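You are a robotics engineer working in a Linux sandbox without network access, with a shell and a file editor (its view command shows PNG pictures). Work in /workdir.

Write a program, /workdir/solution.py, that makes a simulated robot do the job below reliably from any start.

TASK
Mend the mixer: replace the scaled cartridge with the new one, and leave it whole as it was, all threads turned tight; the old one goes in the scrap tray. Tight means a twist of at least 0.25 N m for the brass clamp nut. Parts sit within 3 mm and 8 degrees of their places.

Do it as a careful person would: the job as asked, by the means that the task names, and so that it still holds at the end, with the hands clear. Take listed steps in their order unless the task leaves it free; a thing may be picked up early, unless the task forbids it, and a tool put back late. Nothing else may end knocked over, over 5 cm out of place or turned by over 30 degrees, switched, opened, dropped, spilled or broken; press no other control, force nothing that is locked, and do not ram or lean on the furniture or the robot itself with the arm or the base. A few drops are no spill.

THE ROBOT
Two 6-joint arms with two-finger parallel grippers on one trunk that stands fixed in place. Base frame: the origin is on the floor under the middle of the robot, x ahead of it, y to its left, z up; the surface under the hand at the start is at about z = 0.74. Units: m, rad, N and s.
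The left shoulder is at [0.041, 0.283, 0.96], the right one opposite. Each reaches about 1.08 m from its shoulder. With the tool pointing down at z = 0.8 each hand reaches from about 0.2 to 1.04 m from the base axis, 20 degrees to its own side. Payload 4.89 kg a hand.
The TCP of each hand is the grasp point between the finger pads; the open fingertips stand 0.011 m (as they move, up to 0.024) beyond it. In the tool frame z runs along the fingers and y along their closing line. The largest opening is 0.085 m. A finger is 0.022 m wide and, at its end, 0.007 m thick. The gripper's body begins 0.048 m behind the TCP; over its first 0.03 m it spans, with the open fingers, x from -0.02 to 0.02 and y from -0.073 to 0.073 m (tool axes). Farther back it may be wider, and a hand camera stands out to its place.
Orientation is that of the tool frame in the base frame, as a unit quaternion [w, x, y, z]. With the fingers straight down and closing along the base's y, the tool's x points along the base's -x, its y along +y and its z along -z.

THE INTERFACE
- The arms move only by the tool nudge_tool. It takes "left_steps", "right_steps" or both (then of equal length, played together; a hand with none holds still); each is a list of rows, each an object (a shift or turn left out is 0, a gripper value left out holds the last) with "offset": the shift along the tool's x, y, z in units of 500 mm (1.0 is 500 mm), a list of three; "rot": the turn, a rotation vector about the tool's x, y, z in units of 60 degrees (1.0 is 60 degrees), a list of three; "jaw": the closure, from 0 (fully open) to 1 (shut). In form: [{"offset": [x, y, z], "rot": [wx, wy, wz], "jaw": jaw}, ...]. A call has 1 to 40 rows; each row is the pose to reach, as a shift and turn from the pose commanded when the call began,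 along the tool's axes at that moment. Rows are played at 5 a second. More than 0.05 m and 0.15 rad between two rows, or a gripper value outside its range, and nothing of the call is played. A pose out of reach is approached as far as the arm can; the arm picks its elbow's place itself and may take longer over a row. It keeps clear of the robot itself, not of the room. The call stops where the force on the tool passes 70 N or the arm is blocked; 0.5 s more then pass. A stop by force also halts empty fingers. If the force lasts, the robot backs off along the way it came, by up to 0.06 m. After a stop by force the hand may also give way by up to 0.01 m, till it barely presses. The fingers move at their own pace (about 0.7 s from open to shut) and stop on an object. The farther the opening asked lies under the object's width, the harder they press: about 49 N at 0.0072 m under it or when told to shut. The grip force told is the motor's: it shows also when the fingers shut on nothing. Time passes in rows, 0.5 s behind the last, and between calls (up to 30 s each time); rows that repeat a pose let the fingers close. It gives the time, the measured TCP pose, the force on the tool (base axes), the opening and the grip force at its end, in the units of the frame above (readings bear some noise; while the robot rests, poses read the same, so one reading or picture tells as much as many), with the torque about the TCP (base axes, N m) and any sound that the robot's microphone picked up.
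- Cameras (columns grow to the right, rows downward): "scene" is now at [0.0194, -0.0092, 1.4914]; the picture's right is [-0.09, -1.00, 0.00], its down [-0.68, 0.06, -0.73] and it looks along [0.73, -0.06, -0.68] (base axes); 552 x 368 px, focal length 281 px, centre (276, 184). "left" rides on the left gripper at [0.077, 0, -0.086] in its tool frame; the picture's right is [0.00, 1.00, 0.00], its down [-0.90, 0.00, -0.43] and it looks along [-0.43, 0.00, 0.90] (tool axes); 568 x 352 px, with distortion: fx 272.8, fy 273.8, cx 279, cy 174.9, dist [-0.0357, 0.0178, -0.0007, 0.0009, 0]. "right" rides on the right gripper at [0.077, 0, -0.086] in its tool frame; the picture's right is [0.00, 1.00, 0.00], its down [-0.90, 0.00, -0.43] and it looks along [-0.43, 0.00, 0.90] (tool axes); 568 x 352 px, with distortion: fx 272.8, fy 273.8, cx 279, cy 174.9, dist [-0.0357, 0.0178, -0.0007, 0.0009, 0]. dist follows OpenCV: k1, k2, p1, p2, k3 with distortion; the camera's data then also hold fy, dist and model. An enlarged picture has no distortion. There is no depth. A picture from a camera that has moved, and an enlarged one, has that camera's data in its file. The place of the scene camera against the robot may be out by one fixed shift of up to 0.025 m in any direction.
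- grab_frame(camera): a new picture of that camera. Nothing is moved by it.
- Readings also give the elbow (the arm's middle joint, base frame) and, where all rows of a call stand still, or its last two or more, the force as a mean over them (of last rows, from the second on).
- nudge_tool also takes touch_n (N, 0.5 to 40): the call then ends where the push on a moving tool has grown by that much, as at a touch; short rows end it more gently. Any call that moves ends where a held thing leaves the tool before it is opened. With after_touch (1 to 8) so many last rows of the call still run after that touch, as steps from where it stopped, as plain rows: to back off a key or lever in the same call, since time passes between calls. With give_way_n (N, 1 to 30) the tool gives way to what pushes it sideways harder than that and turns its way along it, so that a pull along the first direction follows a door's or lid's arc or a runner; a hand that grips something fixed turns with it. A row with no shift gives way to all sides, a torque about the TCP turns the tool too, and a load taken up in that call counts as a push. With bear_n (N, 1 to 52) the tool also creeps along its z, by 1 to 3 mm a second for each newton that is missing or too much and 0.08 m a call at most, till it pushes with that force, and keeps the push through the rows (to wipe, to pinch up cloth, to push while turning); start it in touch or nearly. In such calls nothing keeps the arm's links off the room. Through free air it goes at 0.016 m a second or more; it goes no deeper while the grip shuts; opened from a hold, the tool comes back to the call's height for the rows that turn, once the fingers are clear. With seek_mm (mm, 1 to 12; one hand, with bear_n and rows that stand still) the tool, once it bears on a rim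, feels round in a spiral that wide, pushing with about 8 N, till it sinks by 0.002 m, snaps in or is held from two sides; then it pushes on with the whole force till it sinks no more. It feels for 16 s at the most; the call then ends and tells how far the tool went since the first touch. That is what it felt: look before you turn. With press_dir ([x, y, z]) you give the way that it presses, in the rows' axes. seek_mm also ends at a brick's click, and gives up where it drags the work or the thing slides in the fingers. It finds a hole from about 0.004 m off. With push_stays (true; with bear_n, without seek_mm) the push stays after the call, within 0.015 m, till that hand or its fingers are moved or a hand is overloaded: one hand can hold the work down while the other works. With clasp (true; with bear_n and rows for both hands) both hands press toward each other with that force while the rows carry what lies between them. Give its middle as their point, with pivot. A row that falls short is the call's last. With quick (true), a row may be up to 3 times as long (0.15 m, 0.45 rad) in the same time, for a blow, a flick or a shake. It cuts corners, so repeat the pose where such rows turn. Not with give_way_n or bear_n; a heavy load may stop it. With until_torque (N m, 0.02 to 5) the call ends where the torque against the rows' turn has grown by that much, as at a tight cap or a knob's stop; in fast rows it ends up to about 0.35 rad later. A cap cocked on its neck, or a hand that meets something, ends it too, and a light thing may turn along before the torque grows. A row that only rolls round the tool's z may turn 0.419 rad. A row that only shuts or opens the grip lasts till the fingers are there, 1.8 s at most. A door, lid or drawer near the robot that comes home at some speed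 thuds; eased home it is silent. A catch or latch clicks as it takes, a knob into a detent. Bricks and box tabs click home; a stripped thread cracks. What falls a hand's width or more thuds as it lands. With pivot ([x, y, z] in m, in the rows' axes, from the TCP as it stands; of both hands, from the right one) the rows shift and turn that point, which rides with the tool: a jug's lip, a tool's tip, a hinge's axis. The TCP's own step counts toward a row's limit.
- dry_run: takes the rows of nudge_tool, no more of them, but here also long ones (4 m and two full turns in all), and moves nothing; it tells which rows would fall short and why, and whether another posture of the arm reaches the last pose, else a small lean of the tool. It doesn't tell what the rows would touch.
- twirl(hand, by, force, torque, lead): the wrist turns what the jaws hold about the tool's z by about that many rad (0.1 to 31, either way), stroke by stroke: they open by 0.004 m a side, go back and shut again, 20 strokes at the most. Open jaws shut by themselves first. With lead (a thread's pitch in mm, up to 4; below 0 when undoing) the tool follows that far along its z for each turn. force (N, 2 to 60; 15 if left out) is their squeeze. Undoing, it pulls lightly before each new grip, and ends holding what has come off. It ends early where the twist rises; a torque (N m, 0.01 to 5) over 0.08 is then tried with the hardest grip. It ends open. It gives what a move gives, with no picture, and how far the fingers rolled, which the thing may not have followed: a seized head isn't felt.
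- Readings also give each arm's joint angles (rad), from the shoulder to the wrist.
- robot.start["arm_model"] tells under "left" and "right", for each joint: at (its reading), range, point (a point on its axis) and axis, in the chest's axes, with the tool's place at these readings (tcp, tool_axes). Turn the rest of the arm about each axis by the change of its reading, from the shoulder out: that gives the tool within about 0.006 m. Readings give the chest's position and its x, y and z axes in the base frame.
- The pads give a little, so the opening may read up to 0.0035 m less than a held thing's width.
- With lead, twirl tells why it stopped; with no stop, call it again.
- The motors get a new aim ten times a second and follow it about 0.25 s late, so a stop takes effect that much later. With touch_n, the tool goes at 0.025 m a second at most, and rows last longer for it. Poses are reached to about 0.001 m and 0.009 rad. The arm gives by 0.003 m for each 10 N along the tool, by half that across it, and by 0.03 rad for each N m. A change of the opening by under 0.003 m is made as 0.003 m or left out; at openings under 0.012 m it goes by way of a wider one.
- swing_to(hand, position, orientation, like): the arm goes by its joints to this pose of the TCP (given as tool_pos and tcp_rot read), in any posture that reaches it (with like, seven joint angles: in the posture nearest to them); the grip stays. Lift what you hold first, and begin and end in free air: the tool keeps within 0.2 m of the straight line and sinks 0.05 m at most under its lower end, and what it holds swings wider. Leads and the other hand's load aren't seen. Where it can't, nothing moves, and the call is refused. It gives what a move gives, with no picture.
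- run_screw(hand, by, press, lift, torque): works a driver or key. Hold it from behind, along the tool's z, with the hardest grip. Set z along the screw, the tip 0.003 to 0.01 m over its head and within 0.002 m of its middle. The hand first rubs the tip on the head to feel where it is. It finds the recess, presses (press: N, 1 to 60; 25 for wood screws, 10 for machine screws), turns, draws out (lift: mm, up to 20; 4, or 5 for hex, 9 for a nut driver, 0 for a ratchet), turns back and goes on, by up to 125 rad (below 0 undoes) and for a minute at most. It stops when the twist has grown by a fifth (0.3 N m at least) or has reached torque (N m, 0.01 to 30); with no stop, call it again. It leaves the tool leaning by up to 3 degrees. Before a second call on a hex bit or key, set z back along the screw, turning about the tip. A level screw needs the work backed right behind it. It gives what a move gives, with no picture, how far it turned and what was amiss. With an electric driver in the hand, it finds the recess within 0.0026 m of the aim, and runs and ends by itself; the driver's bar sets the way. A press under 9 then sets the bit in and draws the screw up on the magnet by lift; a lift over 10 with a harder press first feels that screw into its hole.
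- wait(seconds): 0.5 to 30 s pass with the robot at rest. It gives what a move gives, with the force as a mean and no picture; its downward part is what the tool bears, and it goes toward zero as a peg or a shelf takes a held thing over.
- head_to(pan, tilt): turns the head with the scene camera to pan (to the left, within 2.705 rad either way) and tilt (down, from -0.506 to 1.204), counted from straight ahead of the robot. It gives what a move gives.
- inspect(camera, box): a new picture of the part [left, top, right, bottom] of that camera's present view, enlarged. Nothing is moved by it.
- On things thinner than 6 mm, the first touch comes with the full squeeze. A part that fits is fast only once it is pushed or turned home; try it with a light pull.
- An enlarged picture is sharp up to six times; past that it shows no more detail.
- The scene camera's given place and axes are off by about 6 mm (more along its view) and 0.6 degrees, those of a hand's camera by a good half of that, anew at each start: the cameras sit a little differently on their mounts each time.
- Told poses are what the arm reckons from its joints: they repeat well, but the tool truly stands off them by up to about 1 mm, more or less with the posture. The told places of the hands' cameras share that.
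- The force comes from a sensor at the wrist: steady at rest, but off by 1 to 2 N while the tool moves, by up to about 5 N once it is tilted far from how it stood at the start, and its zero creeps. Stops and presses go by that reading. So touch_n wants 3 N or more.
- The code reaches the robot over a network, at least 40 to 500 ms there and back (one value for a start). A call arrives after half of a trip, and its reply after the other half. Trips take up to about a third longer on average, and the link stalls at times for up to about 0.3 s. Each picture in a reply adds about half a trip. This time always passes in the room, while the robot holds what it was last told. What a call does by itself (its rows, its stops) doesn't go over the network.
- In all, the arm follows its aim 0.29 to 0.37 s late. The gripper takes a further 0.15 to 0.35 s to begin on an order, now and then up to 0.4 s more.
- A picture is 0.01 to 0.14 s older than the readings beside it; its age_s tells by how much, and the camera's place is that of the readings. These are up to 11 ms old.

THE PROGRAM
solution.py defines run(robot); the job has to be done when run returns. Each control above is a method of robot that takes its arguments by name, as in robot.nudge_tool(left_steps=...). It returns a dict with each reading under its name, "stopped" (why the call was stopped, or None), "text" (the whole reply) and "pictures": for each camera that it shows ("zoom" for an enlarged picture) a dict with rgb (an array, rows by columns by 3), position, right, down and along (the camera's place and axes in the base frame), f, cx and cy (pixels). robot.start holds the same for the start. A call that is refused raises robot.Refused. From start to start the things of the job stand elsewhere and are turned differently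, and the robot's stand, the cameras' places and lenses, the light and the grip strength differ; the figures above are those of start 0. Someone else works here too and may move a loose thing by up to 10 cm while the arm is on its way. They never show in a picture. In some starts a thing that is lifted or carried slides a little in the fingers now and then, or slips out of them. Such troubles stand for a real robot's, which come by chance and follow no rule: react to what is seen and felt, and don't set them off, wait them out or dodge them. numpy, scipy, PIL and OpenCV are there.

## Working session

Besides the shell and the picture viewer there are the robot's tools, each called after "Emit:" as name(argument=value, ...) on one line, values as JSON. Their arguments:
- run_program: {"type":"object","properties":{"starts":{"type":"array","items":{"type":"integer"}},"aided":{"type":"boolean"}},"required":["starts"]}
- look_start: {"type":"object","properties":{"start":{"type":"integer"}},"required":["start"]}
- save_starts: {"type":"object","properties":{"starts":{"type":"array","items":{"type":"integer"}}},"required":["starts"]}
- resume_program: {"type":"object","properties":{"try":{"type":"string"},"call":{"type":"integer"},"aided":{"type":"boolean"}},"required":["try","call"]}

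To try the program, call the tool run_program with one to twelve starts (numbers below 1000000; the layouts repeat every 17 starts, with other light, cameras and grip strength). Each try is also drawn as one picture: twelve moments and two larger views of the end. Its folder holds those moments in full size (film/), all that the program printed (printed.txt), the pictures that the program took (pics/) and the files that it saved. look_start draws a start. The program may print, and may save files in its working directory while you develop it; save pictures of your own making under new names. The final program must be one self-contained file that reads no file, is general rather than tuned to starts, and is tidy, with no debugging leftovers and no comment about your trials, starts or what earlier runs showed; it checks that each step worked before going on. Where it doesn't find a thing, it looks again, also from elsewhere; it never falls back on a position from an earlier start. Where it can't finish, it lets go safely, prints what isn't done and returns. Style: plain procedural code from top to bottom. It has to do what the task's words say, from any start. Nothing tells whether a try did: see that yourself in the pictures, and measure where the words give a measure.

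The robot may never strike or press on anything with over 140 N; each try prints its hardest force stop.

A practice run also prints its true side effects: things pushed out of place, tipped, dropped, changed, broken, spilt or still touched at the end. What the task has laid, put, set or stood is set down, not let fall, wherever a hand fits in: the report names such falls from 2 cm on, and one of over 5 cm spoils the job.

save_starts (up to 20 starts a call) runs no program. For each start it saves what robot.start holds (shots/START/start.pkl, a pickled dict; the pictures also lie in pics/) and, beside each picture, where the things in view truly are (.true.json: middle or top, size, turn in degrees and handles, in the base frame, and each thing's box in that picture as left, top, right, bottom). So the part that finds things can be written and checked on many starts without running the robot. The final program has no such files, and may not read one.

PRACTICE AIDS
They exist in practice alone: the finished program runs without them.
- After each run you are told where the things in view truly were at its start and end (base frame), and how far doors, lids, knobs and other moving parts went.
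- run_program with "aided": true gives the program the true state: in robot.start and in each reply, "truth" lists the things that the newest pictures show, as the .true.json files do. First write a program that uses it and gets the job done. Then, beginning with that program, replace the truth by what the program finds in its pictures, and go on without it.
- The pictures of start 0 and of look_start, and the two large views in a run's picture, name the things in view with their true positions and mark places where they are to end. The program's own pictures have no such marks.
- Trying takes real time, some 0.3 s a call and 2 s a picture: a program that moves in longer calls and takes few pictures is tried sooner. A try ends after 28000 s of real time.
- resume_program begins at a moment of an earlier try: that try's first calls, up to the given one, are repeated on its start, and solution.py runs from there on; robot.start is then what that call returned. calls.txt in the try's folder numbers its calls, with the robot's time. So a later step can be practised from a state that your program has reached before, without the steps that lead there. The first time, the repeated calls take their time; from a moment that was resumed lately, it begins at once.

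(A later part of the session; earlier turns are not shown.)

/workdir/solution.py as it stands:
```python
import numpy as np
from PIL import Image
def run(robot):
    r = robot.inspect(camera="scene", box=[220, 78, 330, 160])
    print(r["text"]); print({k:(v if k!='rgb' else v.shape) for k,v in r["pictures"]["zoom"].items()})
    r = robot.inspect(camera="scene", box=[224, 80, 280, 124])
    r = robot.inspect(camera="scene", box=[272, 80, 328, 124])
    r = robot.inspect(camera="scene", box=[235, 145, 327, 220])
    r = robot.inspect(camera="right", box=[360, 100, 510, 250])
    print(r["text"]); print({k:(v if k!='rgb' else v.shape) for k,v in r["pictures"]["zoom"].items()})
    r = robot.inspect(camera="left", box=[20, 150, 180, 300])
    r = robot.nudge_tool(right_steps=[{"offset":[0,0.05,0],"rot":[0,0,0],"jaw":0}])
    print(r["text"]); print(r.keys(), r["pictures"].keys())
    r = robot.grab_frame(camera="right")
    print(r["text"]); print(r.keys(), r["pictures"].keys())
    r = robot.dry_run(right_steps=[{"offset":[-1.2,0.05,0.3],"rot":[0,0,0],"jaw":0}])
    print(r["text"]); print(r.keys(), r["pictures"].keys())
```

View /workdir/pics/all_scene.png

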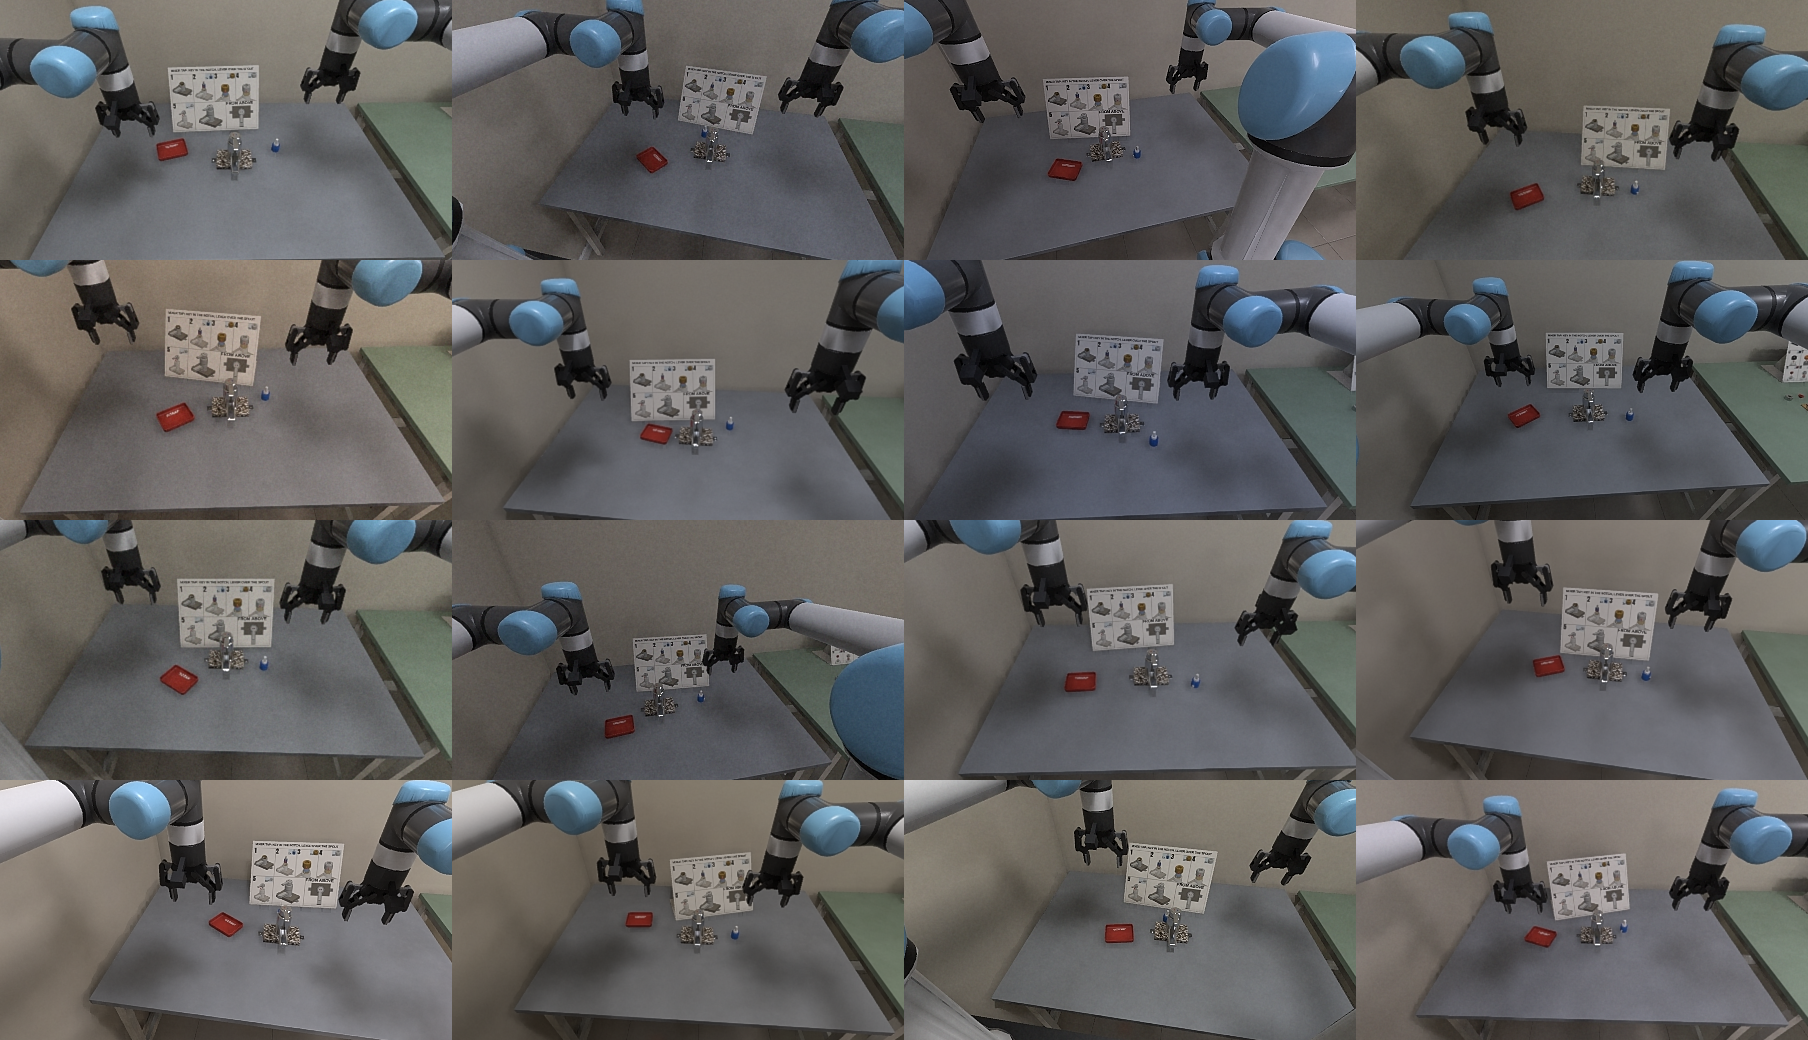

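```bash
mkdir -p /workdir/dev; cd /workdir/dev; cat > lib0.py <<'E'
import numpy as np, cv2, pickle
from scipy.spatial.transform import Rotation as Rot
np.set_printoptions(precision=4, suppress=True, linewidth=200)
S = {}
def keep(r):
    if "left_tool_pos" in r: S["r"] = r
    return r
def pose(h):
    r = S["r"]; q = r[h + "_tcp_rot"]
    return np.array(r[h + "_tool_pos"]), Rot.from_quat([q[1], q[2], q[3], q[0]]).as_matrix()
def down(yaw=0.0, tilt=0.0):
    return Rot.from_euler("z", yaw).as_matrix() @ Rot.from_euler("y", -tilt).as_matrix() @ np.diag([-1.0, 1, -1])
def show(h, tag=""):
    r = S["r"]; p, R = pose(h)
    print(f"[{r['t']:.1f}] {tag} {h} p={p} yaw={np.degrees(np.arctan2(-R[1,0],-R[0,0])):.1f} z={R[:,2]} F={r[h+'_contact_force']} T={r[h+'_torque']} w={r[h+'_grip_width']} g={r[h+'_grasp_force']} stop={r['stopped']}")
    known = ("t:", "left_", "right_", "chest", "head pan", "right joints", "left joints", "truth")
    for l in r["text"].split("\n"):
        if not l.startswith(known): print("      >", l)
def rows(h, p, R=None, jaw=None, step=0.04, astep=0.14, hold=0):
    p0, R0 = pose(h)
    d = R0.T @ (np.array(p) - p0)
    w = np.zeros(3) if R is None else Rot.from_matrix(R0.T @ R).as_rotvec()
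    if np.hypot(w[0], w[1]) < 0.02 and np.linalg.norm(d) < 0.002 and abs(w[2])>0.3: astep=astep
    n = int(max(1, np.ceil(np.linalg.norm(d) / step), np.ceil(np.linalg.norm(w) / astep)))
    n = min(n, 40 - hold)
    out = []
    for k in list(range(1, n + 1)) + [n] * hold:
        row = {"offset": list(map(float, d * k / n / 0.5)), "rot": list(map(float, w * k / n / (np.pi / 3)))}
        if jaw is not None: row["jaw"] = float(jaw)
        out.append(row)
    return out
def move(h, p, R=None, jaw=None, step=0.04, astep=0.14, hold=0, tag="move", **kw):
    r = keep(S["robot"].nudge_tool(**{h + "_steps": rows(h, p, R, jaw, step, astep, hold)}, **kw))
    show(h, tag)
    return r
def rel(h, d, **kw):
    return move(h, pose(h)[0] + np.array(d), **kw)
def jaw(h, j, n=1):
    r = keep(S["robot"].nudge_tool(**{h + "_steps": [{"jaw": float(j)}] * n}))
    show(h, f"jaw {j:.3f}")
    return r
def J(w): return 1 - w / 0.085
def project(c, P):
    d = np.atleast_2d(P) - c["position"]
    z = d @ c["along"]
    return np.stack([c["cx"] + c["f"] * (d @ c["right"]) / z, c["cy"] + c.get("fy", c["f"]) * (d @ c["down"]) / z], -1)
def cam(h):
    p, R = pose(h)
    return dict(position=p + R @ [0.077, 0, -0.086], right=R @ [0, 1, 0], down=R @ [-0.9026, 0, -0.4303], along=R @ [-0.4303, 0, 0.9026], f=272.8, cx=279., cy=175.)
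def zoom(h, P, half):
    c = cam(h); u, v = project(c, P)[0]
    s = half * c["f"] / ((np.array(P) - c["position"]) @ c["along"])
    box = [max(0, u - s * 1.6), max(0, v - s), min(568, u + s * 1.6), min(352, v + s)]
    r = S["robot"].inspect(camera=h, box=[int(round(b)) for b in box])
    truth(r)
    return r["pictures"]["zoom"]
def truth(r):
    t = r.get("truth")
    if t:
        for o in (t["things"] if isinstance(t, dict) else t): print("      T", {k: v for k, v in o.items() if k != "box"})
def begin(robot):
    S["robot"] = robot; S["r"] = robot.start
    if "left_tool_pos" not in robot.start: keep(robot.wait(seconds=0.5))
E
cat > mk.sh <<'E'
#!/bin/bash
cat "$@" > /workdir/solution.py
E
chmod +x mk.sh
cat > e1.py <<'E'
def run(robot):
    begin(robot)
    print(robot.start.get("truth"))
    M = np.array([0.8, -0.09, 0.0]); h="right"
    move(h, M + [-0.10, 0, 0.97], down(0, 0.6))
    zoom(h, M + [-0.02, 0, 0.86], 0.07)
    move(h, M + [0, 0, 0.96], down(0))
    zoom(h, M + [-0.02, 0, 0.88], 0.05)
    move(h, M + [0, 0, 0.885], down(0), step=0.02)
    move(h, M + [0, 0, 0.885], down(0), step=0.02)
    robot.grab_frame(camera=h)
    jaw(h, 1.0)
    robot.grab_frame(camera=h)
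    robot.inspect(camera="scene", box=[235, 130, 327, 192])
    for k in range(8):
        rel(h, [0, 0, 0.003], step=0.0015, hold=2)
    rel(h, [0, 0, 0.03], step=0.01, hold=2)
    truth(robot.grab_frame(camera=h))
    truth(robot.inspect(camera="scene", box=[235, 130, 327, 192]))
E
./mk.sh lib0.py e1.py
```

```text
(no output)
```

Emit:
run_program(starts=[0], aided=true)

```text
start 0: the program ran to its end; ended at 26 s after 21 calls; force stops 0; side effects: mixer lever is still touched; picture: runs/003_start0/film.png
truly, at the start (base frame, m): new cartridge middle [0.657, -0.191, 0.773], turned 171.0 degrees; dome cover middle [0.8, -0.09, 0.841], turned -90.0 degrees; tap lever middle [0.768, -0.09, 0.881], turned -90.0 degrees; scrap tray top [0.792, 0.143, 0.744], turned -101.0 degrees
truly, at the end (base frame, m): new cartridge middle [0.657, -0.191, 0.773], turned 171.0 degrees; brass clamp nut middle [0.8, -0.09, 0.841], turned -90.0 degrees; dome cover middle [0.8, -0.09, 0.841], turned -90.0 degrees; tap lever middle [0.768, -0.09, 0.935], turned -90.0 degrees; scaled cartridge middle [0.798, -0.09, 0.851], turned -90.0 degrees; scrap tray top [0.792, 0.143, 0.744], turned -101.0 degrees; scrap tray middle [0.792, 0.143, 0.751], turned -101.0 degrees; leaflet middle [1.103, -0.112, 0.873], turned -96.0 degrees
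0.4, 0.2, -1.6] T=[-0.01, 0.04, -0.01] w=0.046 g=46.2 stop=None
[22.3] move right p=[ 0.8001 -0.0894  0.9064] yaw=-0.3 z=[-0.004  0.    -1.   ] F=[-0.1, 0.3, -1.0] T=[-0.03, -0.02, -0.02] w=0.046 g=46.1 stop=None
[24.1] move right p=[ 0.8002 -0.0892  0.9084] yaw=-0.3 z=[-0.004  0.    -1.   ] F=[-0.1, 0.5, -1.4] T=[-0.05, -0.03, -0.02] w=0.046 g=46.2 stop=None
[26.0] move right p=[ 0.8005 -0.0896  0.9391] yaw=-0.3 z=[-0.004  0.    -1.   ] F=[0.1, -0.3, -2.4] T=[0.05, 0.0, -0.02] w=0.046 g=46.7 stop=None
      T {'name': 'new cartridge', 'centre': [0.657, -0.191, 0.773], 'size': [0.035, 0.038, 0.066], 'yaw': 171.0, 'tilt': 0, 'foot_top_z': [0.74, 0.806]}
      T {'name': 'dome cover', 'centre': [0.8, -0.09, 0.841], 'size': [0.058, 0.057, 0.042], 'yaw': -90.0, 'tilt': 0, 'foot_top_z': [0.82, 0.862]}
      T {'name': 'tap lever', 'centre': [0.768, -0.09, 0.935], 'size': [0.046, 0.111, 0.038], 'yaw': -90.0, 'tilt': 0, 'foot_top_z': [0.917, 0.954]}
      T {'name': 'scrap tray', 'top': [0.792, 0.143, 0.744], 'size': [0.116, 0.086], 'yaw': -101.0}
      T {'name': 'scrap tray', 'centre': [0.792, 0.143, 0.751], 'size': [0.13, 0.1, 0.022], 'yaw': -101.0, 'tilt': 0, 'foot_top_z': [0.74, 0.762]}
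      T {'name': 'leaflet', 'centre': [1.103, -0.112, 0.873], 'size': [0.42, 0.193, 0.265], 'yaw': -96.0, 'tilt': 0, 'foot_top_z': [0.74, 1.005]}
      T {'name': 'new cartridge', 'centre': [0.657, -0.191, 0.773], 'size': [0.035, 0.038, 0.066], 'yaw': 171.0, 'tilt': 0, 'foot_top_z': [0.74, 0.806]}
      T {'name': 'brass clamp nut', 'centre': [0.8, -0.09, 0.841], 'size': [0.051, 0.05, 0.032], 'yaw': -90.0, 'tilt': 0, 'foot_top_z': [0.825, 0.857]}
      T {'name': 'dome cover', 'centre': [0.8, -0.09, 0.841], 'size': [0.058, 0.057, 0.042], 'yaw': -90.0, 'tilt': 0, 'foot_top_z': [0.82, 0.862]}
      T {'name': 'tap lever', 'centre': [0.768, -0.09, 0.935], 'size': [0.046, 0.111, 0.038], 'yaw': -90.0, 'tilt': 0, 'foot_top_z': [0.917, 0.954]}
      T {'name': 'scaled cartridge', 'centre': [0.798, -0.09, 0.851], 'size': [0.035, 0.038, 0.066], 'yaw': -90.0, 'tilt': 0, 'foot_top_z': [0.818, 0.884]}
      T {'name': 'scrap tray', 'top': [0.792, 0.143, 0.744], 'size': [0.116, 0.086], 'yaw': -101.0}
      T {'name': 'scrap tray', 'centre': [0.792, 0.143, 0.751], 'size': [0.13, 0.1, 0.022], 'yaw': -101.0, 'tilt': 0, 'foot_top_z': [0.74, 0.762]}
      T {'name': 'leaflet', 'centre': [1.103, -0.112, 0.873], 'size': [0.42, 0.193, 0.265], 'yaw': -96.0, 'tilt': 0, 'foot_top_z': [0.74, 1.005]}
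```

```bash
cd /workdir; grep -v "  T {" runs/003_start0/printed.txt | cut -c1-220; ls runs/003_start0/pics/*.png; cat > dev/mont.py <<'E'
import sys
from PIL import Image, ImageDraw
out=sys.argv[1]; cols=int(sys.argv[2]); sc=float(sys.argv[3]); fs=sys.argv[4:]
w,h=int(568*sc),int(368*sc)
W=Image.new('RGB',(cols*w,((len(fs)+cols-1)//cols)*h))
for k,f in enumerate(fs):
    im=Image.open(f).convert('RGB'); s=min(w/im.width,h/im.height); im=im.resize((int(im.width*s),int(im.height*s)),Image.LANCZOS)
    ImageDraw.Draw(im).text((3,3),'/'.join(f.split('/')[-3::2]),fill=(255,255,0))
    W.paste(im,((k%cols)*w,(k//cols)*h))
W.save(out)
E
python3 dev/mont.py pics/m.png 2 1 $(ls runs/003_start0/pics/*.png | grep -v 000_)
```

```text
[{'name': 'new cartridge', 'centre': [0.657, -0.191, 0.773], 'size': [0.035, 0.038, 0.066], 'yaw': 171.0, 'tilt': 0, 'foot_top_z': [0.74, 0.806]}, {'name': 'dome cover', 'centre': [0.8, -0.09, 0.841], 'size': [0.058, 0.0
[2.7] move right p=[ 0.7002 -0.0896  0.9697] yaw=-0.3 z=[ 0.5635 -0.0056 -0.8261] F=[0.8, 0.0, 0.5] T=[0.01, 0.13, -0.01] w=0.0852 g=0.1 stop=None
[4.6] move right p=[ 0.7997 -0.0896  0.9609] yaw=0.6 z=[ 0.002  0.006 -1.   ] F=[0.1, 0.6, 0.3] T=[-0.05, 0.01, 0.02] w=0.0852 g=0.0 stop=None
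[6.2] move right p=[ 0.8    -0.0904  0.8845] yaw=0.1 z=[ 0.002 -0.002 -1.   ] F=[0.2, 0.6, -0.1] T=[-0.07, 0.04, 0.02] w=0.0852 g=0.0 stop=None
[7.2] move right p=[ 0.8002 -0.0904  0.8847] yaw=-0.5 z=[-0.004 -0.002 -1.   ] F=[0.3, 0.3, 0.2] T=[-0.03, 0.06, 0.0] w=0.0852 g=0.0 stop=None
[9.8] jaw 1.000 right p=[ 0.8002 -0.0897  0.8851] yaw=-0.3 z=[-0.004  0.    -1.   ] F=[0.6, 0.2, 0.6] T=[-0.02, 0.11, 0.0] w=0.046 g=46.2 stop=None
[11.8] move right p=[ 0.8002 -0.0897  0.8851] yaw=-0.3 z=[-0.004  0.    -1.   ] F=[-0.1, 0.2, -8.3] T=[-0.03, 0.03, 0.0] w=0.046 g=46.5 stop=None
[13.6] move right p=[ 0.8003 -0.0895  0.891 ] yaw=-0.3 z=[-0.002  0.    -1.   ] F=[-0.3, 0.9, -1.4] T=[-0.13, -0.03, -0.01] w=0.046 g=46.5 stop=None
      > heard: pop
[15.3] move right p=[ 0.8    -0.0898  0.8937] yaw=-0.3 z=[-0.004  0.    -1.   ] F=[-0.2, 0.1, -1.1] T=[0.01, -0.02, -0.01] w=0.046 g=46.0 stop=None
[17.1] move right p=[ 0.8001 -0.0896  0.8968] yaw=-0.3 z=[-0.004  0.    -1.   ] F=[0.2, -0.4, -0.9] T=[0.07, 0.03, -0.01] w=0.046 g=46.6 stop=None
[18.8] move right p=[ 0.8003 -0.0895  0.8998] yaw=-0.3 z=[-0.004  0.    -1.   ] F=[-0.6, 0.3, -1.4] T=[-0.01, -0.09, 0.01] w=0.046 g=46.1 stop=None
[20.6] move right p=[ 0.8004 -0.0894  0.9026] yaw=-0.3 z=[-0.004  0.    -1.   ] F=[0.4, 0.2, -1.6] T=[-0.01, 0.04, -0.01] w=0.046 g=46.2 stop=None
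[22.3] move right p=[ 0.8001 -0.0894  0.9064] yaw=-0.3 z=[-0.004  0.    -1.   ] F=[-0.1, 0.3, -1.0] T=[-0.03, -0.02, -0.02] w=0.046 g=46.1 stop=None
[24.1] move right p=[ 0.8002 -0.0892  0.9084] yaw=-0.3 z=[-0.004  0.    -1.   ] F=[-0.1, 0.5, -1.4] T=[-0.05, -0.03, -0.02] w=0.046 g=46.2 stop=None
[26.0] move right p=[ 0.8005 -0.0896  0.9391] yaw=-0.3 z=[-0.004  0.    -1.   ] F=[0.1, -0.3, -2.4] T=[0.05, 0.0, -0.02] w=0.046 g=46.7 stop=None
runs/003_start0/pics/000_left.png
runs/003_start0/pics/000_right.png
runs/003_start0/pics/000_scene.png
runs/003_start0/pics/002_zoom.png
runs/003_start0/pics/004_zoom.png
runs/003_start0/pics/008_right.png
runs/003_start0/pics/010_right.png
runs/003_start0/pics/011_zoom.png
runs/003_start0/pics/024_right.png
runs/003_start0/pics/025_zoom.png
```

View /workdir/pics/m.png

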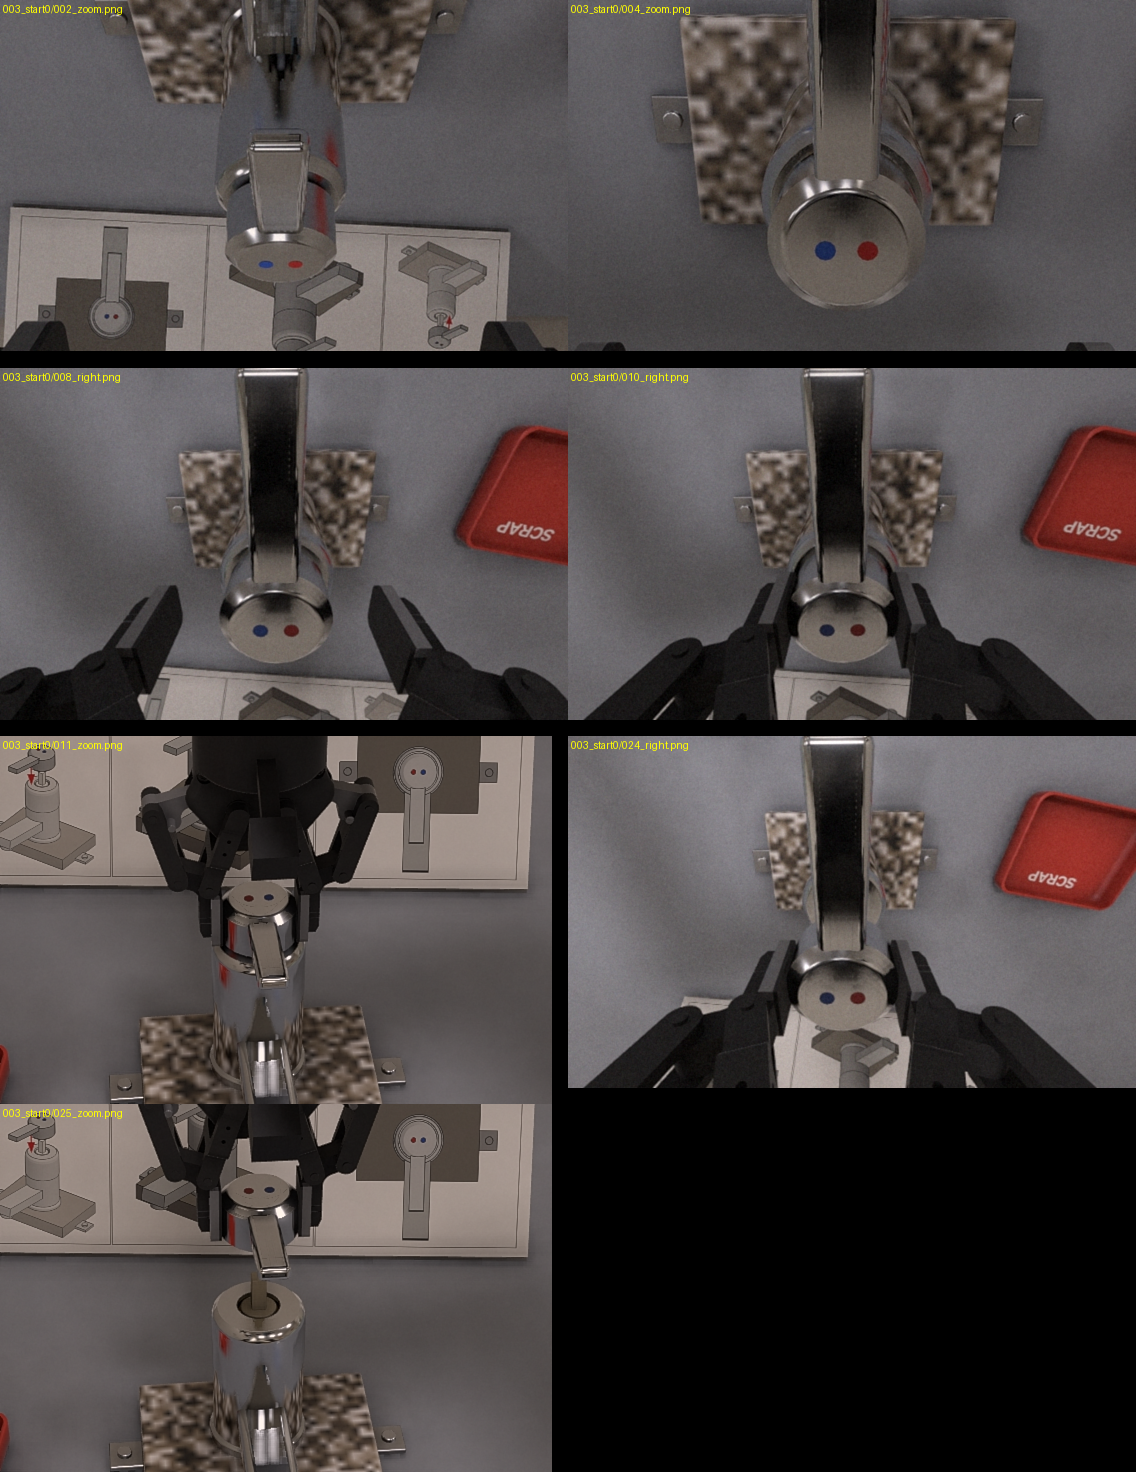

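```bash
cd /workdir/dev; cat ../runs/003_start0/calls.txt | tail -8; cat > e2.py <<'E'
def run(robot):
    begin(robot)
    M = np.array([0.8, -0.09, 0.0]); h="right"
    L = np.array([0.62, -0.33, 0.0])
    move(h, L + [0, 0, 0.94], down(0))
    move(h, L + [0, 0, 0.775], down(0))
    move(h, L + [0, 0, 0.75], down(0), step=0.002, touch_n=4)
    keep(robot.wait(seconds=0.5)); show(h)
    jaw(h, 0.0)
    rel(h, [0, 0, 0.08])
    truth(robot.grab_frame(camera=h))
    rel(h, [0, 0, 0.12])
    move(h, M + [0, 0, 0.95], down(0))
    zoom(h, M + [0, 0, 0.87], 0.04)
    move(h, M + [0, 0, 0.846], down(0), step=0.02)
    jaw(h, 1.0)
    robot.grab_frame(camera=h)
    for k in range(4):
        rel(h, [0, 0, 0.002], step=0.001, hold=2)
    truth(robot.inspect(camera="scene", box=[235, 130, 327, 192]))
E
sed -i 's/for o in (t\["things"\] if isinstance(t, dict) else t): print("      T", {k: v for k, v in o.items() if k != "box"})/print("      T", "; ".join(f"{o["name"]} {o["centre"]} y{o["yaw"]} t{o["tilt"]}" for o in t if "centre" in o and o["name"] not in ("leaflet", "scrap tray")))/' lib0.py
./mk.sh lib0.py e2.py; python3 -c "import sys; sys.path.insert(0,'/workdir'); import solution"
```

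```text
14 17.1 s nudge_tool
15 18.8 s nudge_tool
16 20.6 s nudge_tool
17 22.3 s nudge_tool
18 24.1 s nudge_tool
19 26.0 s nudge_tool
20 26.1 s grab_frame
21 26.2 s inspect
```

Emit:
resume_program(try="runs/003_start0", call=19, aided=true)

```text
start 0: the program ran to its end; ended at 54 s after 18 calls; force stops 0; side effects: mixer dome is still touched; picture: runs/004_start0/film.png
truly, at the start (base frame, m): new cartridge middle [0.657, -0.191, 0.773], turned 171.0 degrees; dome cover middle [0.8, -0.09, 0.841], turned -90.0 degrees; tap lever middle [0.768, -0.09, 0.881], turned -90.0 degrees; scrap tray top [0.792, 0.143, 0.744], turned -101.0 degrees
truly, at the end (base frame, m): new cartridge middle [0.657, -0.191, 0.773], turned 171.0 degrees; brass clamp nut middle [0.8, -0.09, 0.841], turned -90.0 degrees; dome cover middle [0.8, -0.091, 0.848], turned -90.0 degrees; tap lever middle [0.587, -0.33, 0.759], turned -90.0 degrees; scaled cartridge middle [0.798, -0.09, 0.851], turned -90.0 degrees; scrap tray top [0.792, 0.143, 0.744], turned -101.0 degrees; scrap tray middle [0.792, 0.143, 0.751], turned -101.0 degrees; leaflet middle [1.103, -0.112, 0.873], turned -96.0 degrees
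manded pose now lies on the row's line, as far along as the tool got
      > stopped in row 10 (right hand): the force on the tool changed by as much as was asked; the commanded pose now lies on the row's line, as far along as the tool got
[34.6]  right p=[ 0.6201 -0.3293  0.7622] yaw=0.2 z=[-0.002  0.002 -1.   ] F=[-1.2, 0.0, -0.2] T=[0.03, -0.09, -0.01] w=0.046 g=46.5 stop=None
[35.9] jaw 0.000 right p=[ 0.6201 -0.3293  0.7622] yaw=0.2 z=[-0.002  0.002 -1.   ] F=[-0.4, -0.2, -0.1] T=[0.04, -0.06, 0.0] w=0.0848 g=0.0 stop=None
[37.1] move right p=[ 0.6203 -0.3293  0.8423] yaw=0.2 z=[-0.     0.002 -1.   ] F=[-0.3, 0.4, -0.3] T=[-0.04, -0.02, -0.01] w=0.0848 g=0.0 stop=None
      T new cartridge [0.657, -0.191, 0.773] y171.0 t0; dome cover [0.8, -0.09, 0.841] y-90.0 t0; tap lever [0.587, -0.33, 0.759] y-90.0 t0
[38.8] move right p=[ 0.6197 -0.3293  0.9619] yaw=0.2 z=[-0.002  0.002 -1.   ] F=[-0.6, 0.3, -0.4] T=[-0.03, -0.07, -0.02] w=0.0848 g=0.1 stop=None
[41.3] move right p=[ 0.8013 -0.0903  0.9496] yaw=0.1 z=[ 0.002 -0.004 -1.   ] F=[-0.2, -0.5, -0.1] T=[0.07, -0.02, -0.01] w=0.0848 g=0.0 stop=None
      T new cartridge [0.657, -0.191, 0.773] y171.0 t0; brass clamp nut [0.8, -0.09, 0.841] y-90.0 t0; dome cover [0.8, -0.09, 0.841] y-90.0 t0; tap lever [0.587, -0.33, 0.759] y-90.0 t0; scaled cartridge [0.798, -0.09, 0.851] y-90.0 t0
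[44.2] move right p=[ 0.7997 -0.0899  0.8461] yaw=-0.5 z=[ 0.     0.006 -1.   ] F=[0.1, 0.1, 0.1] T=[-0.01, 0.01, 0.01] w=0.0848 g=0.1 stop=None
[46.4] jaw 1.000 right p=[ 0.7995 -0.0895  0.8465] yaw=-0.5 z=[ 0.002  0.006 -1.   ] F=[0.9, 2.7, 0.5] T=[0.25, 0.02, 0.0] w=0.0584 g=48.7 stop=None
[48.3] move right p=[ 0.7995 -0.0895  0.8465] yaw=-0.5 z=[ 0.002  0.006 -1.   ] F=[1.1, 2.8, -1.9] T=[0.26, -0.03, -0.01] w=0.0584 g=48.6 stop=None
[50.0] move right p=[ 0.7995 -0.0895  0.8465] yaw=-0.5 z=[ 0.002  0.006 -1.   ] F=[2.3, 3.4, -5.6] T=[0.24, -0.05, -0.01] w=0.0584 g=49.7 stop=None
[51.8] move right p=[ 0.7993 -0.0905  0.8522] yaw=-0.5 z=[ 0.002  0.004 -1.   ] F=[-0.2, 0.5, -0.3] T=[-0.08, -0.03, -0.04] w=0.0584 g=48.7 stop=None
      > heard: pop
[53.5] move right p=[ 0.7992 -0.0902  0.8538] yaw=-0.5 z=[ 0.002  0.004 -1.   ] F=[-0.1, 0.3, -0.5] T=[-0.03, -0.02, 0.0] w=0.0584 g=48.8 stop=None
      T new cartridge [0.657, -0.191, 0.773] y171.0 t0; brass clamp nut [0.8, -0.09, 0.841] y-90.0 t0; dome cover [0.8, -0.091, 0.848] y-90.0 t0; tap lever [0.587, -0.33, 0.759] y-90.0 t0; scaled cartridge [0.798, -0.09, 0.851] y-90.0 t0
```

```bash
cd /workdir/dev; tail -3 ../runs/004_start0/calls.txt; head -12 ../runs/004_start0/printed.txt; cat > e3.py <<'E'
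def run(robot):
    begin(robot)
    M = np.array([0.8, -0.09, 0.0]); h="right"
    L = np.array([0.75, -0.33, 0.0])
    rel(h, [0,0,0.08], step=0.02)
    robot.grab_frame(camera=h)
    move(h, L + [0, 0, 0.94], down(0))
    move(h, L + [0, 0, 0.775], down(0))
    move(h, L + [0, 0, 0.75], down(0), step=0.002, touch_n=4)
    jaw(h, 0.0)
    rel(h, [0, 0, 0.08])
    truth(robot.grab_frame(camera=h))
    rel(h, [0, 0, 0.12])
    truth(robot.grab_frame(camera=h))
    move(h, M + [0, 0, 0.92], down(0))
    zoom(h, M + [0, 0, 0.86], 0.04)
    move(h, M + [0, 0, 0.846], down(0), step=0.02)
    jaw(h, 1.0)
    robot.grab_frame(camera=h)
    r = keep(robot.twirl(hand=h, by=-3.0, force=40, torque=2.0, lead=-1.5)); show(h, "twirl"); print(r.keys())
    truth(robot.inspect(camera="scene", box=[235, 130, 327, 192]))
    r = keep(robot.twirl(hand=h, by=-20.0, force=20, lead=-1.5)); show(h, "twirl")
    truth(robot.inspect(camera="scene", box=[235, 130, 327, 192]))
E
./mk.sh lib0.py e3.py
```

```text
35 51.8 s nudge_tool
36 53.5 s nudge_tool
37 53.6 s inspect
[29.2] move right p=[ 0.6199 -0.3303  0.9405] yaw=0.2 z=[ 0.002 -0.004 -1.   ] F=[0.0, -0.1, -1.0] T=[0.01, 0.0, -0.01] w=0.046 g=46.3 stop=None
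[31.0] move right p=[ 0.6205 -0.3293  0.7745] yaw=-0.3 z=[-0.002  0.004 -1.   ] F=[0.2, 0.1, -1.0] T=[-0.02, 0.03, 0.01] w=0.046 g=46.4 stop=None
[33.5] move right p=[ 0.6203 -0.3294  0.7622] yaw=-0.3 z=[-0.002  0.004 -1.   ] F=[0.0, 0.0, -0.1] T=[0.02, -0.06, 0.01] w=0.046 g=46.3 stop=stopped in row 10 (right hand): the force on the tool changed by as much as was asked; the commanded pose now lies on the row's line, as far along as the tool got
      > stopped in row 10 (right hand): the force on the tool changed by as much as was asked; the commanded pose now lies on the row's line, as far along as the tool got
[34.6]  right p=[ 0.6201 -0.3293  0.7622] yaw=0.2 z=[-0.002  0.002 -1.   ] F=[-1.2, 0.0, -0.2] T=[0.03, -0.09, -0.01] w=0.046 g=46.5 stop=None
[35.9] jaw 0.000 right p=[ 0.6201 -0.3293  0.7622] yaw=0.2 z=[-0.002  0.002 -1.   ] F=[-0.4, -0.2, -0.1] T=[0.04, -0.06, 0.0] w=0.0848 g=0.0 stop=None
[37.1] move right p=[ 0.6203 -0.3293  0.8423] yaw=0.2 z=[-0.     0.002 -1.   ] F=[-0.3, 0.4, -0.3] T=[-0.04, -0.02, -0.01] w=0.0848 g=0.0 stop=None
      T new cartridge [0.657, -0.191, 0.773] y171.0 t0; dome cover [0.8, -0.09, 0.841] y-90.0 t0; tap lever [0.587, -0.33, 0.759] y-90.0 t0
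[38.8] move right p=[ 0.6197 -0.3293  0.9619] yaw=0.2 z=[-0.002  0.002 -1.   ] F=[-0.6, 0.3, -0.4] T=[-0.03, -0.07, -0.02] w=0.0848 g=0.1 stop=None
[41.3] move right p=[ 0.8013 -0.0903  0.9496] yaw=0.1 z=[ 0.002 -0.004 -1.   ] F=[-0.2, -0.5, -0.1] T=[0.07, -0.02, -0.01] w=0.0848 g=0.0 stop=None
      T new cartridge [0.657, -0.191, 0.773] y171.0 t0; brass clamp nut [0.8, -0.09, 0.841] y-90.0 t0; dome cover [0.8, -0.09, 0.841] y-90.0 t0; tap lever [0.587, -0.33, 0.759] y-90.0 t0; scaled cartridge [0.798, -0.09, 0.851] y-90.0 t0
[44.2] move right p=[ 0.7997 -0.0899  0.8461] yaw=-0.5 z=[ 0.     0.006 -1.   ] F=[0.1, 0.1, 0.1] T=[-0.01, 0.01, 0.01] w=0.0848 g=0.1 stop=None
```

Emit:
resume_program(try="runs/004_start0", call=36, aided=true)

```text
start 0: the program ran to its end; ended at 168 s after 19 calls; force stops 0; side effects: none; picture: runs/005_start0/film.png
truly, at the start (base frame, m): new cartridge middle [0.657, -0.191, 0.773], turned 171.0 degrees; dome cover middle [0.8, -0.09, 0.841], turned -90.0 degrees; tap lever middle [0.768, -0.09, 0.881], turned -90.0 degrees; scrap tray top [0.792, 0.143, 0.744], turned -101.0 degrees
truly, at the end (base frame, m): new cartridge middle [0.657, -0.191, 0.773], turned 171.0 degrees; brass clamp nut middle [0.8, -0.09, 0.846], turned -170.0 degrees; dome cover middle [0.75, -0.33, 0.761], turned -89.0 degrees; tap lever middle [0.587, -0.33, 0.759], turned -90.0 degrees; scaled cartridge middle [0.798, -0.09, 0.851], turned -90.0 degrees; scrap tray top [0.792, 0.143, 0.744], turned -101.0 degrees; scrap tray middle [0.792, 0.143, 0.751], turned -101.0 degrees; leaflet middle [1.103, -0.112, 0.873], turned -96.0 degrees
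tap lever [0.587, -0.33, 0.759] y-90.0 t0; scaled cartridge [0.798, -0.09, 0.851] y-90.0 t0
[64.8] move right p=[ 0.7506 -0.3305  0.967 ] yaw=-0.5 z=[-0.002 -0.002 -1.   ] F=[0.2, 0.5, 0.2] T=[-0.06, 0.03, -0.01] w=0.0852 g=0.1 stop=None
      T new cartridge [0.657, -0.191, 0.773] y171.0 t0; brass clamp nut [0.8, -0.09, 0.841] y-90.0 t0; dome cover [0.75, -0.33, 0.761] y-89.0 t0; tap lever [0.587, -0.33, 0.759] y-90.0 t0; scaled cartridge [0.798, -0.09, 0.851] y-90.0 t0
[67.3] move right p=[ 0.7985 -0.0892  0.92  ] yaw=0.1 z=[-0.004 -0.002 -1.   ] F=[0.0, -0.6, -0.1] T=[0.12, 0.0, -0.01] w=0.0852 g=0.0 stop=None
      T new cartridge [0.657, -0.191, 0.773] y171.0 t0; brass clamp nut [0.8, -0.09, 0.841] y-90.0 t0; dome cover [0.75, -0.33, 0.761] y-89.0 t0; tap lever [0.587, -0.33, 0.759] y-90.0 t0; scaled cartridge [0.798, -0.09, 0.851] y-90.0 t0
[69.0] move right p=[ 0.7998 -0.0902  0.8463] yaw=0.1 z=[ 0.004  0.008 -1.   ] F=[0.1, 0.1, 0.1] T=[0.0, 0.06, 0.02] w=0.0852 g=0.1 stop=None
[71.4] jaw 1.000 right p=[ 0.7998 -0.0896  0.8465] yaw=0.1 z=[ 0.004  0.008 -1.   ] F=[0.8, 1.0, 0.4] T=[-0.25, -0.17, 0.05] w=0.0508 g=47.7 stop=None
[95.2] twirl right p=[ 0.8002 -0.0899  0.8476] yaw=51.9 z=[-0.0203  0.0235 -0.9995] F=[-0.1, 0.1, -1.0] T=[-0.01, 0.0, 0.0] w=0.0644 g=0.0 stop=None
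      > fingers rolled: -3.002
      > strokes: 3
dict_keys(['stopped', 'text', 't', 'left_tool_pos', 'left_tcp_rot', 'left_contact_force', 'left_mean force', 'left_torque', 'left_grip_width', 'left_grasp_force', 'left_joint angles', 'left_elbow', 'right_tool_pos', 'right_tcp_rot', 'right_contact_force', 'right_mean force', 'right_torque', 'right_grip_width', 'right_grasp_force', 'right_joint angles', 'right_elbow', 'chest position', 'chest axes', 'head pan, tilt', 'fingers rolled', 'strokes', 'truth', 'pictures'])
      T new cartridge [0.657, -0.191, 0.773] y171.0 t0; brass clamp nut [0.8, -0.09, 0.842] y81.0 t0; dome cover [0.75, -0.33, 0.761] y-89.0 t0; tap lever [0.587, -0.33, 0.759] y-90.0 t0; scaled cartridge [0.798, -0.09, 0.851] y-90.0 t0
[167.8] twirl right p=[ 0.801  -0.0897  0.8553] yaw=162.1 z=[-0.0276  0.0044 -0.9996] F=[0.3, 0.4, -0.1] T=[-0.04, 0.04, 0.0] w=0.0752 g=0.0 stop=None
      > fingers rolled: -14.486
      > strokes: 6
      T new cartridge [0.657, -0.191, 0.773] y171.0 t0; brass clamp nut [0.8, -0.09, 0.846] y-170.0 t0; dome cover [0.75, -0.33, 0.761] y-89.0 t0; tap lever [0.587, -0.33, 0.759] y-90.0 t0; scaled cartridge [0.798, -0.09, 0.851] y-90.0 t0
```

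```bash
cd /workdir; tail -8 runs/005_start0/calls.txt; python3 dev/mont.py pics/m.png 3 1 $(ls runs/005_start0/pics/*.png | tail -7)
```

```text
48 67.4 s inspect
49 69.0 s nudge_tool
50 71.4 s nudge_tool
51 71.5 s grab_frame
52 95.2 s twirl
53 95.2 s inspect
54 167.8 s twirl
55 167.9 s inspect
```

View /workdir/pics/m.png

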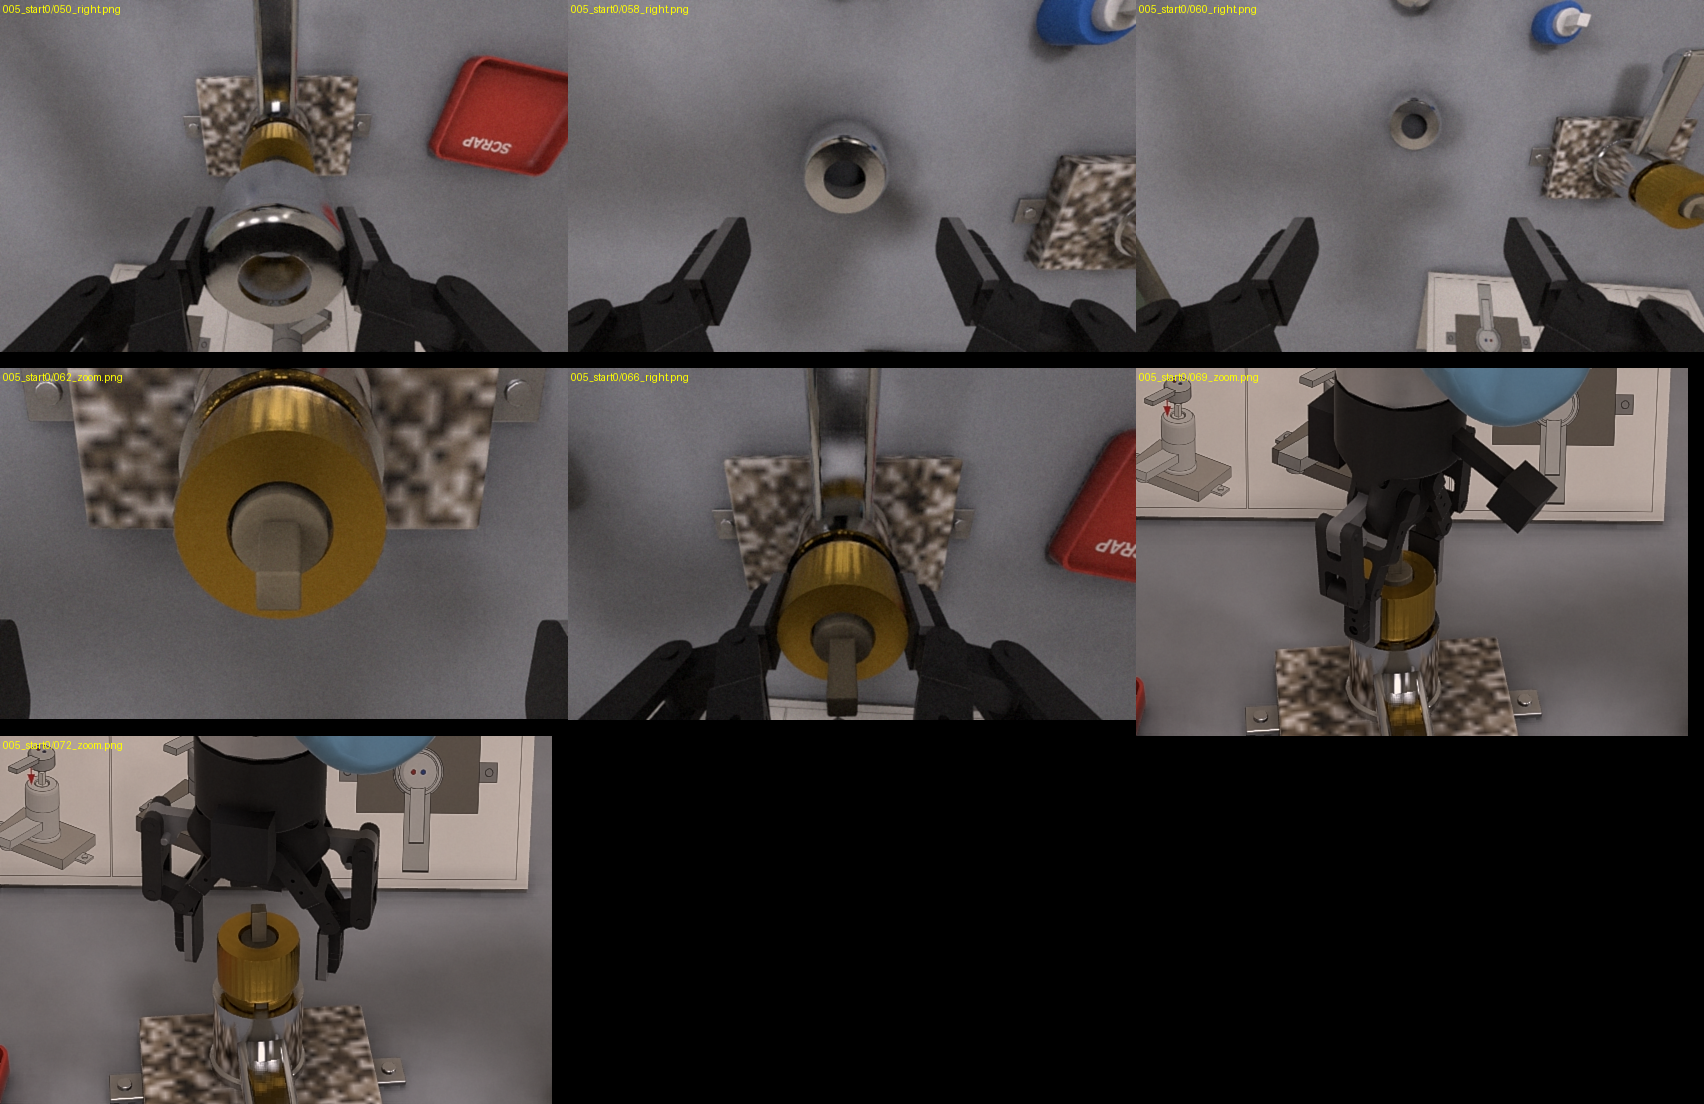

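```bash
cd /workdir/dev; cat >> lib0.py <<'E'
def roll(h, ang, lead=0.0, rate=0.4, jaw=None, hold=0, dz=0.0, tag="roll", **kw):
    n = int(np.ceil(abs(ang) / rate))
    out = []
    for k in list(range(1, n + 1)) + [n] * hold:
        a = ang * k / n
        row = {"offset": [0, 0, (lead * a / (2 * np.pi) + dz * k / n) / 0.5], "rot": [0, 0, a / (np.pi / 3)]}
        if jaw is not None: row["jaw"] = float(jaw)
        out.append(row)
    r = keep(S["robot"].nudge_tool(**{h + "_steps": out}, **kw)); show(h, f"{tag} {ang:.2f} j7={r[h+'_joint angles'][6]}")
    return r
E
cat > e4.py <<'E'
def run(robot):
    begin(robot)
    M = np.array([0.8, -0.09, 0.0]); h="right"
    for k in range(4):
        roll(h, -0.03, hold=2)
    roll(h, -0.2, hold=2)
    roll(h, -1.5, lead=0.002, hold=2)
    for s in range(6):
        jaw(h, J(0.066))
        roll(h, 4.0)
        jaw(h, 1.0)
        roll(h, -2.0, lead=0.002, hold=2)
        roll(h, -2.0, lead=0.002, hold=2)
        truth(robot.inspect(camera="scene", box=[235, 130, 327, 192]))
        z0 = pose(h)[0][2]
        r = keep(robot.nudge_tool(right_steps=[{"offset":[0,0,-0.002/0.5]}]*3)); show(h, "pull")
        if r["right_contact_force"][2] > -3: break
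        r = keep(robot.nudge_tool(right_steps=[{"offset":[0,0,0.002/0.5]}]*3)); show(h, "back")
E
./mk.sh lib0.py e4.py
```

```text
(no output)
```

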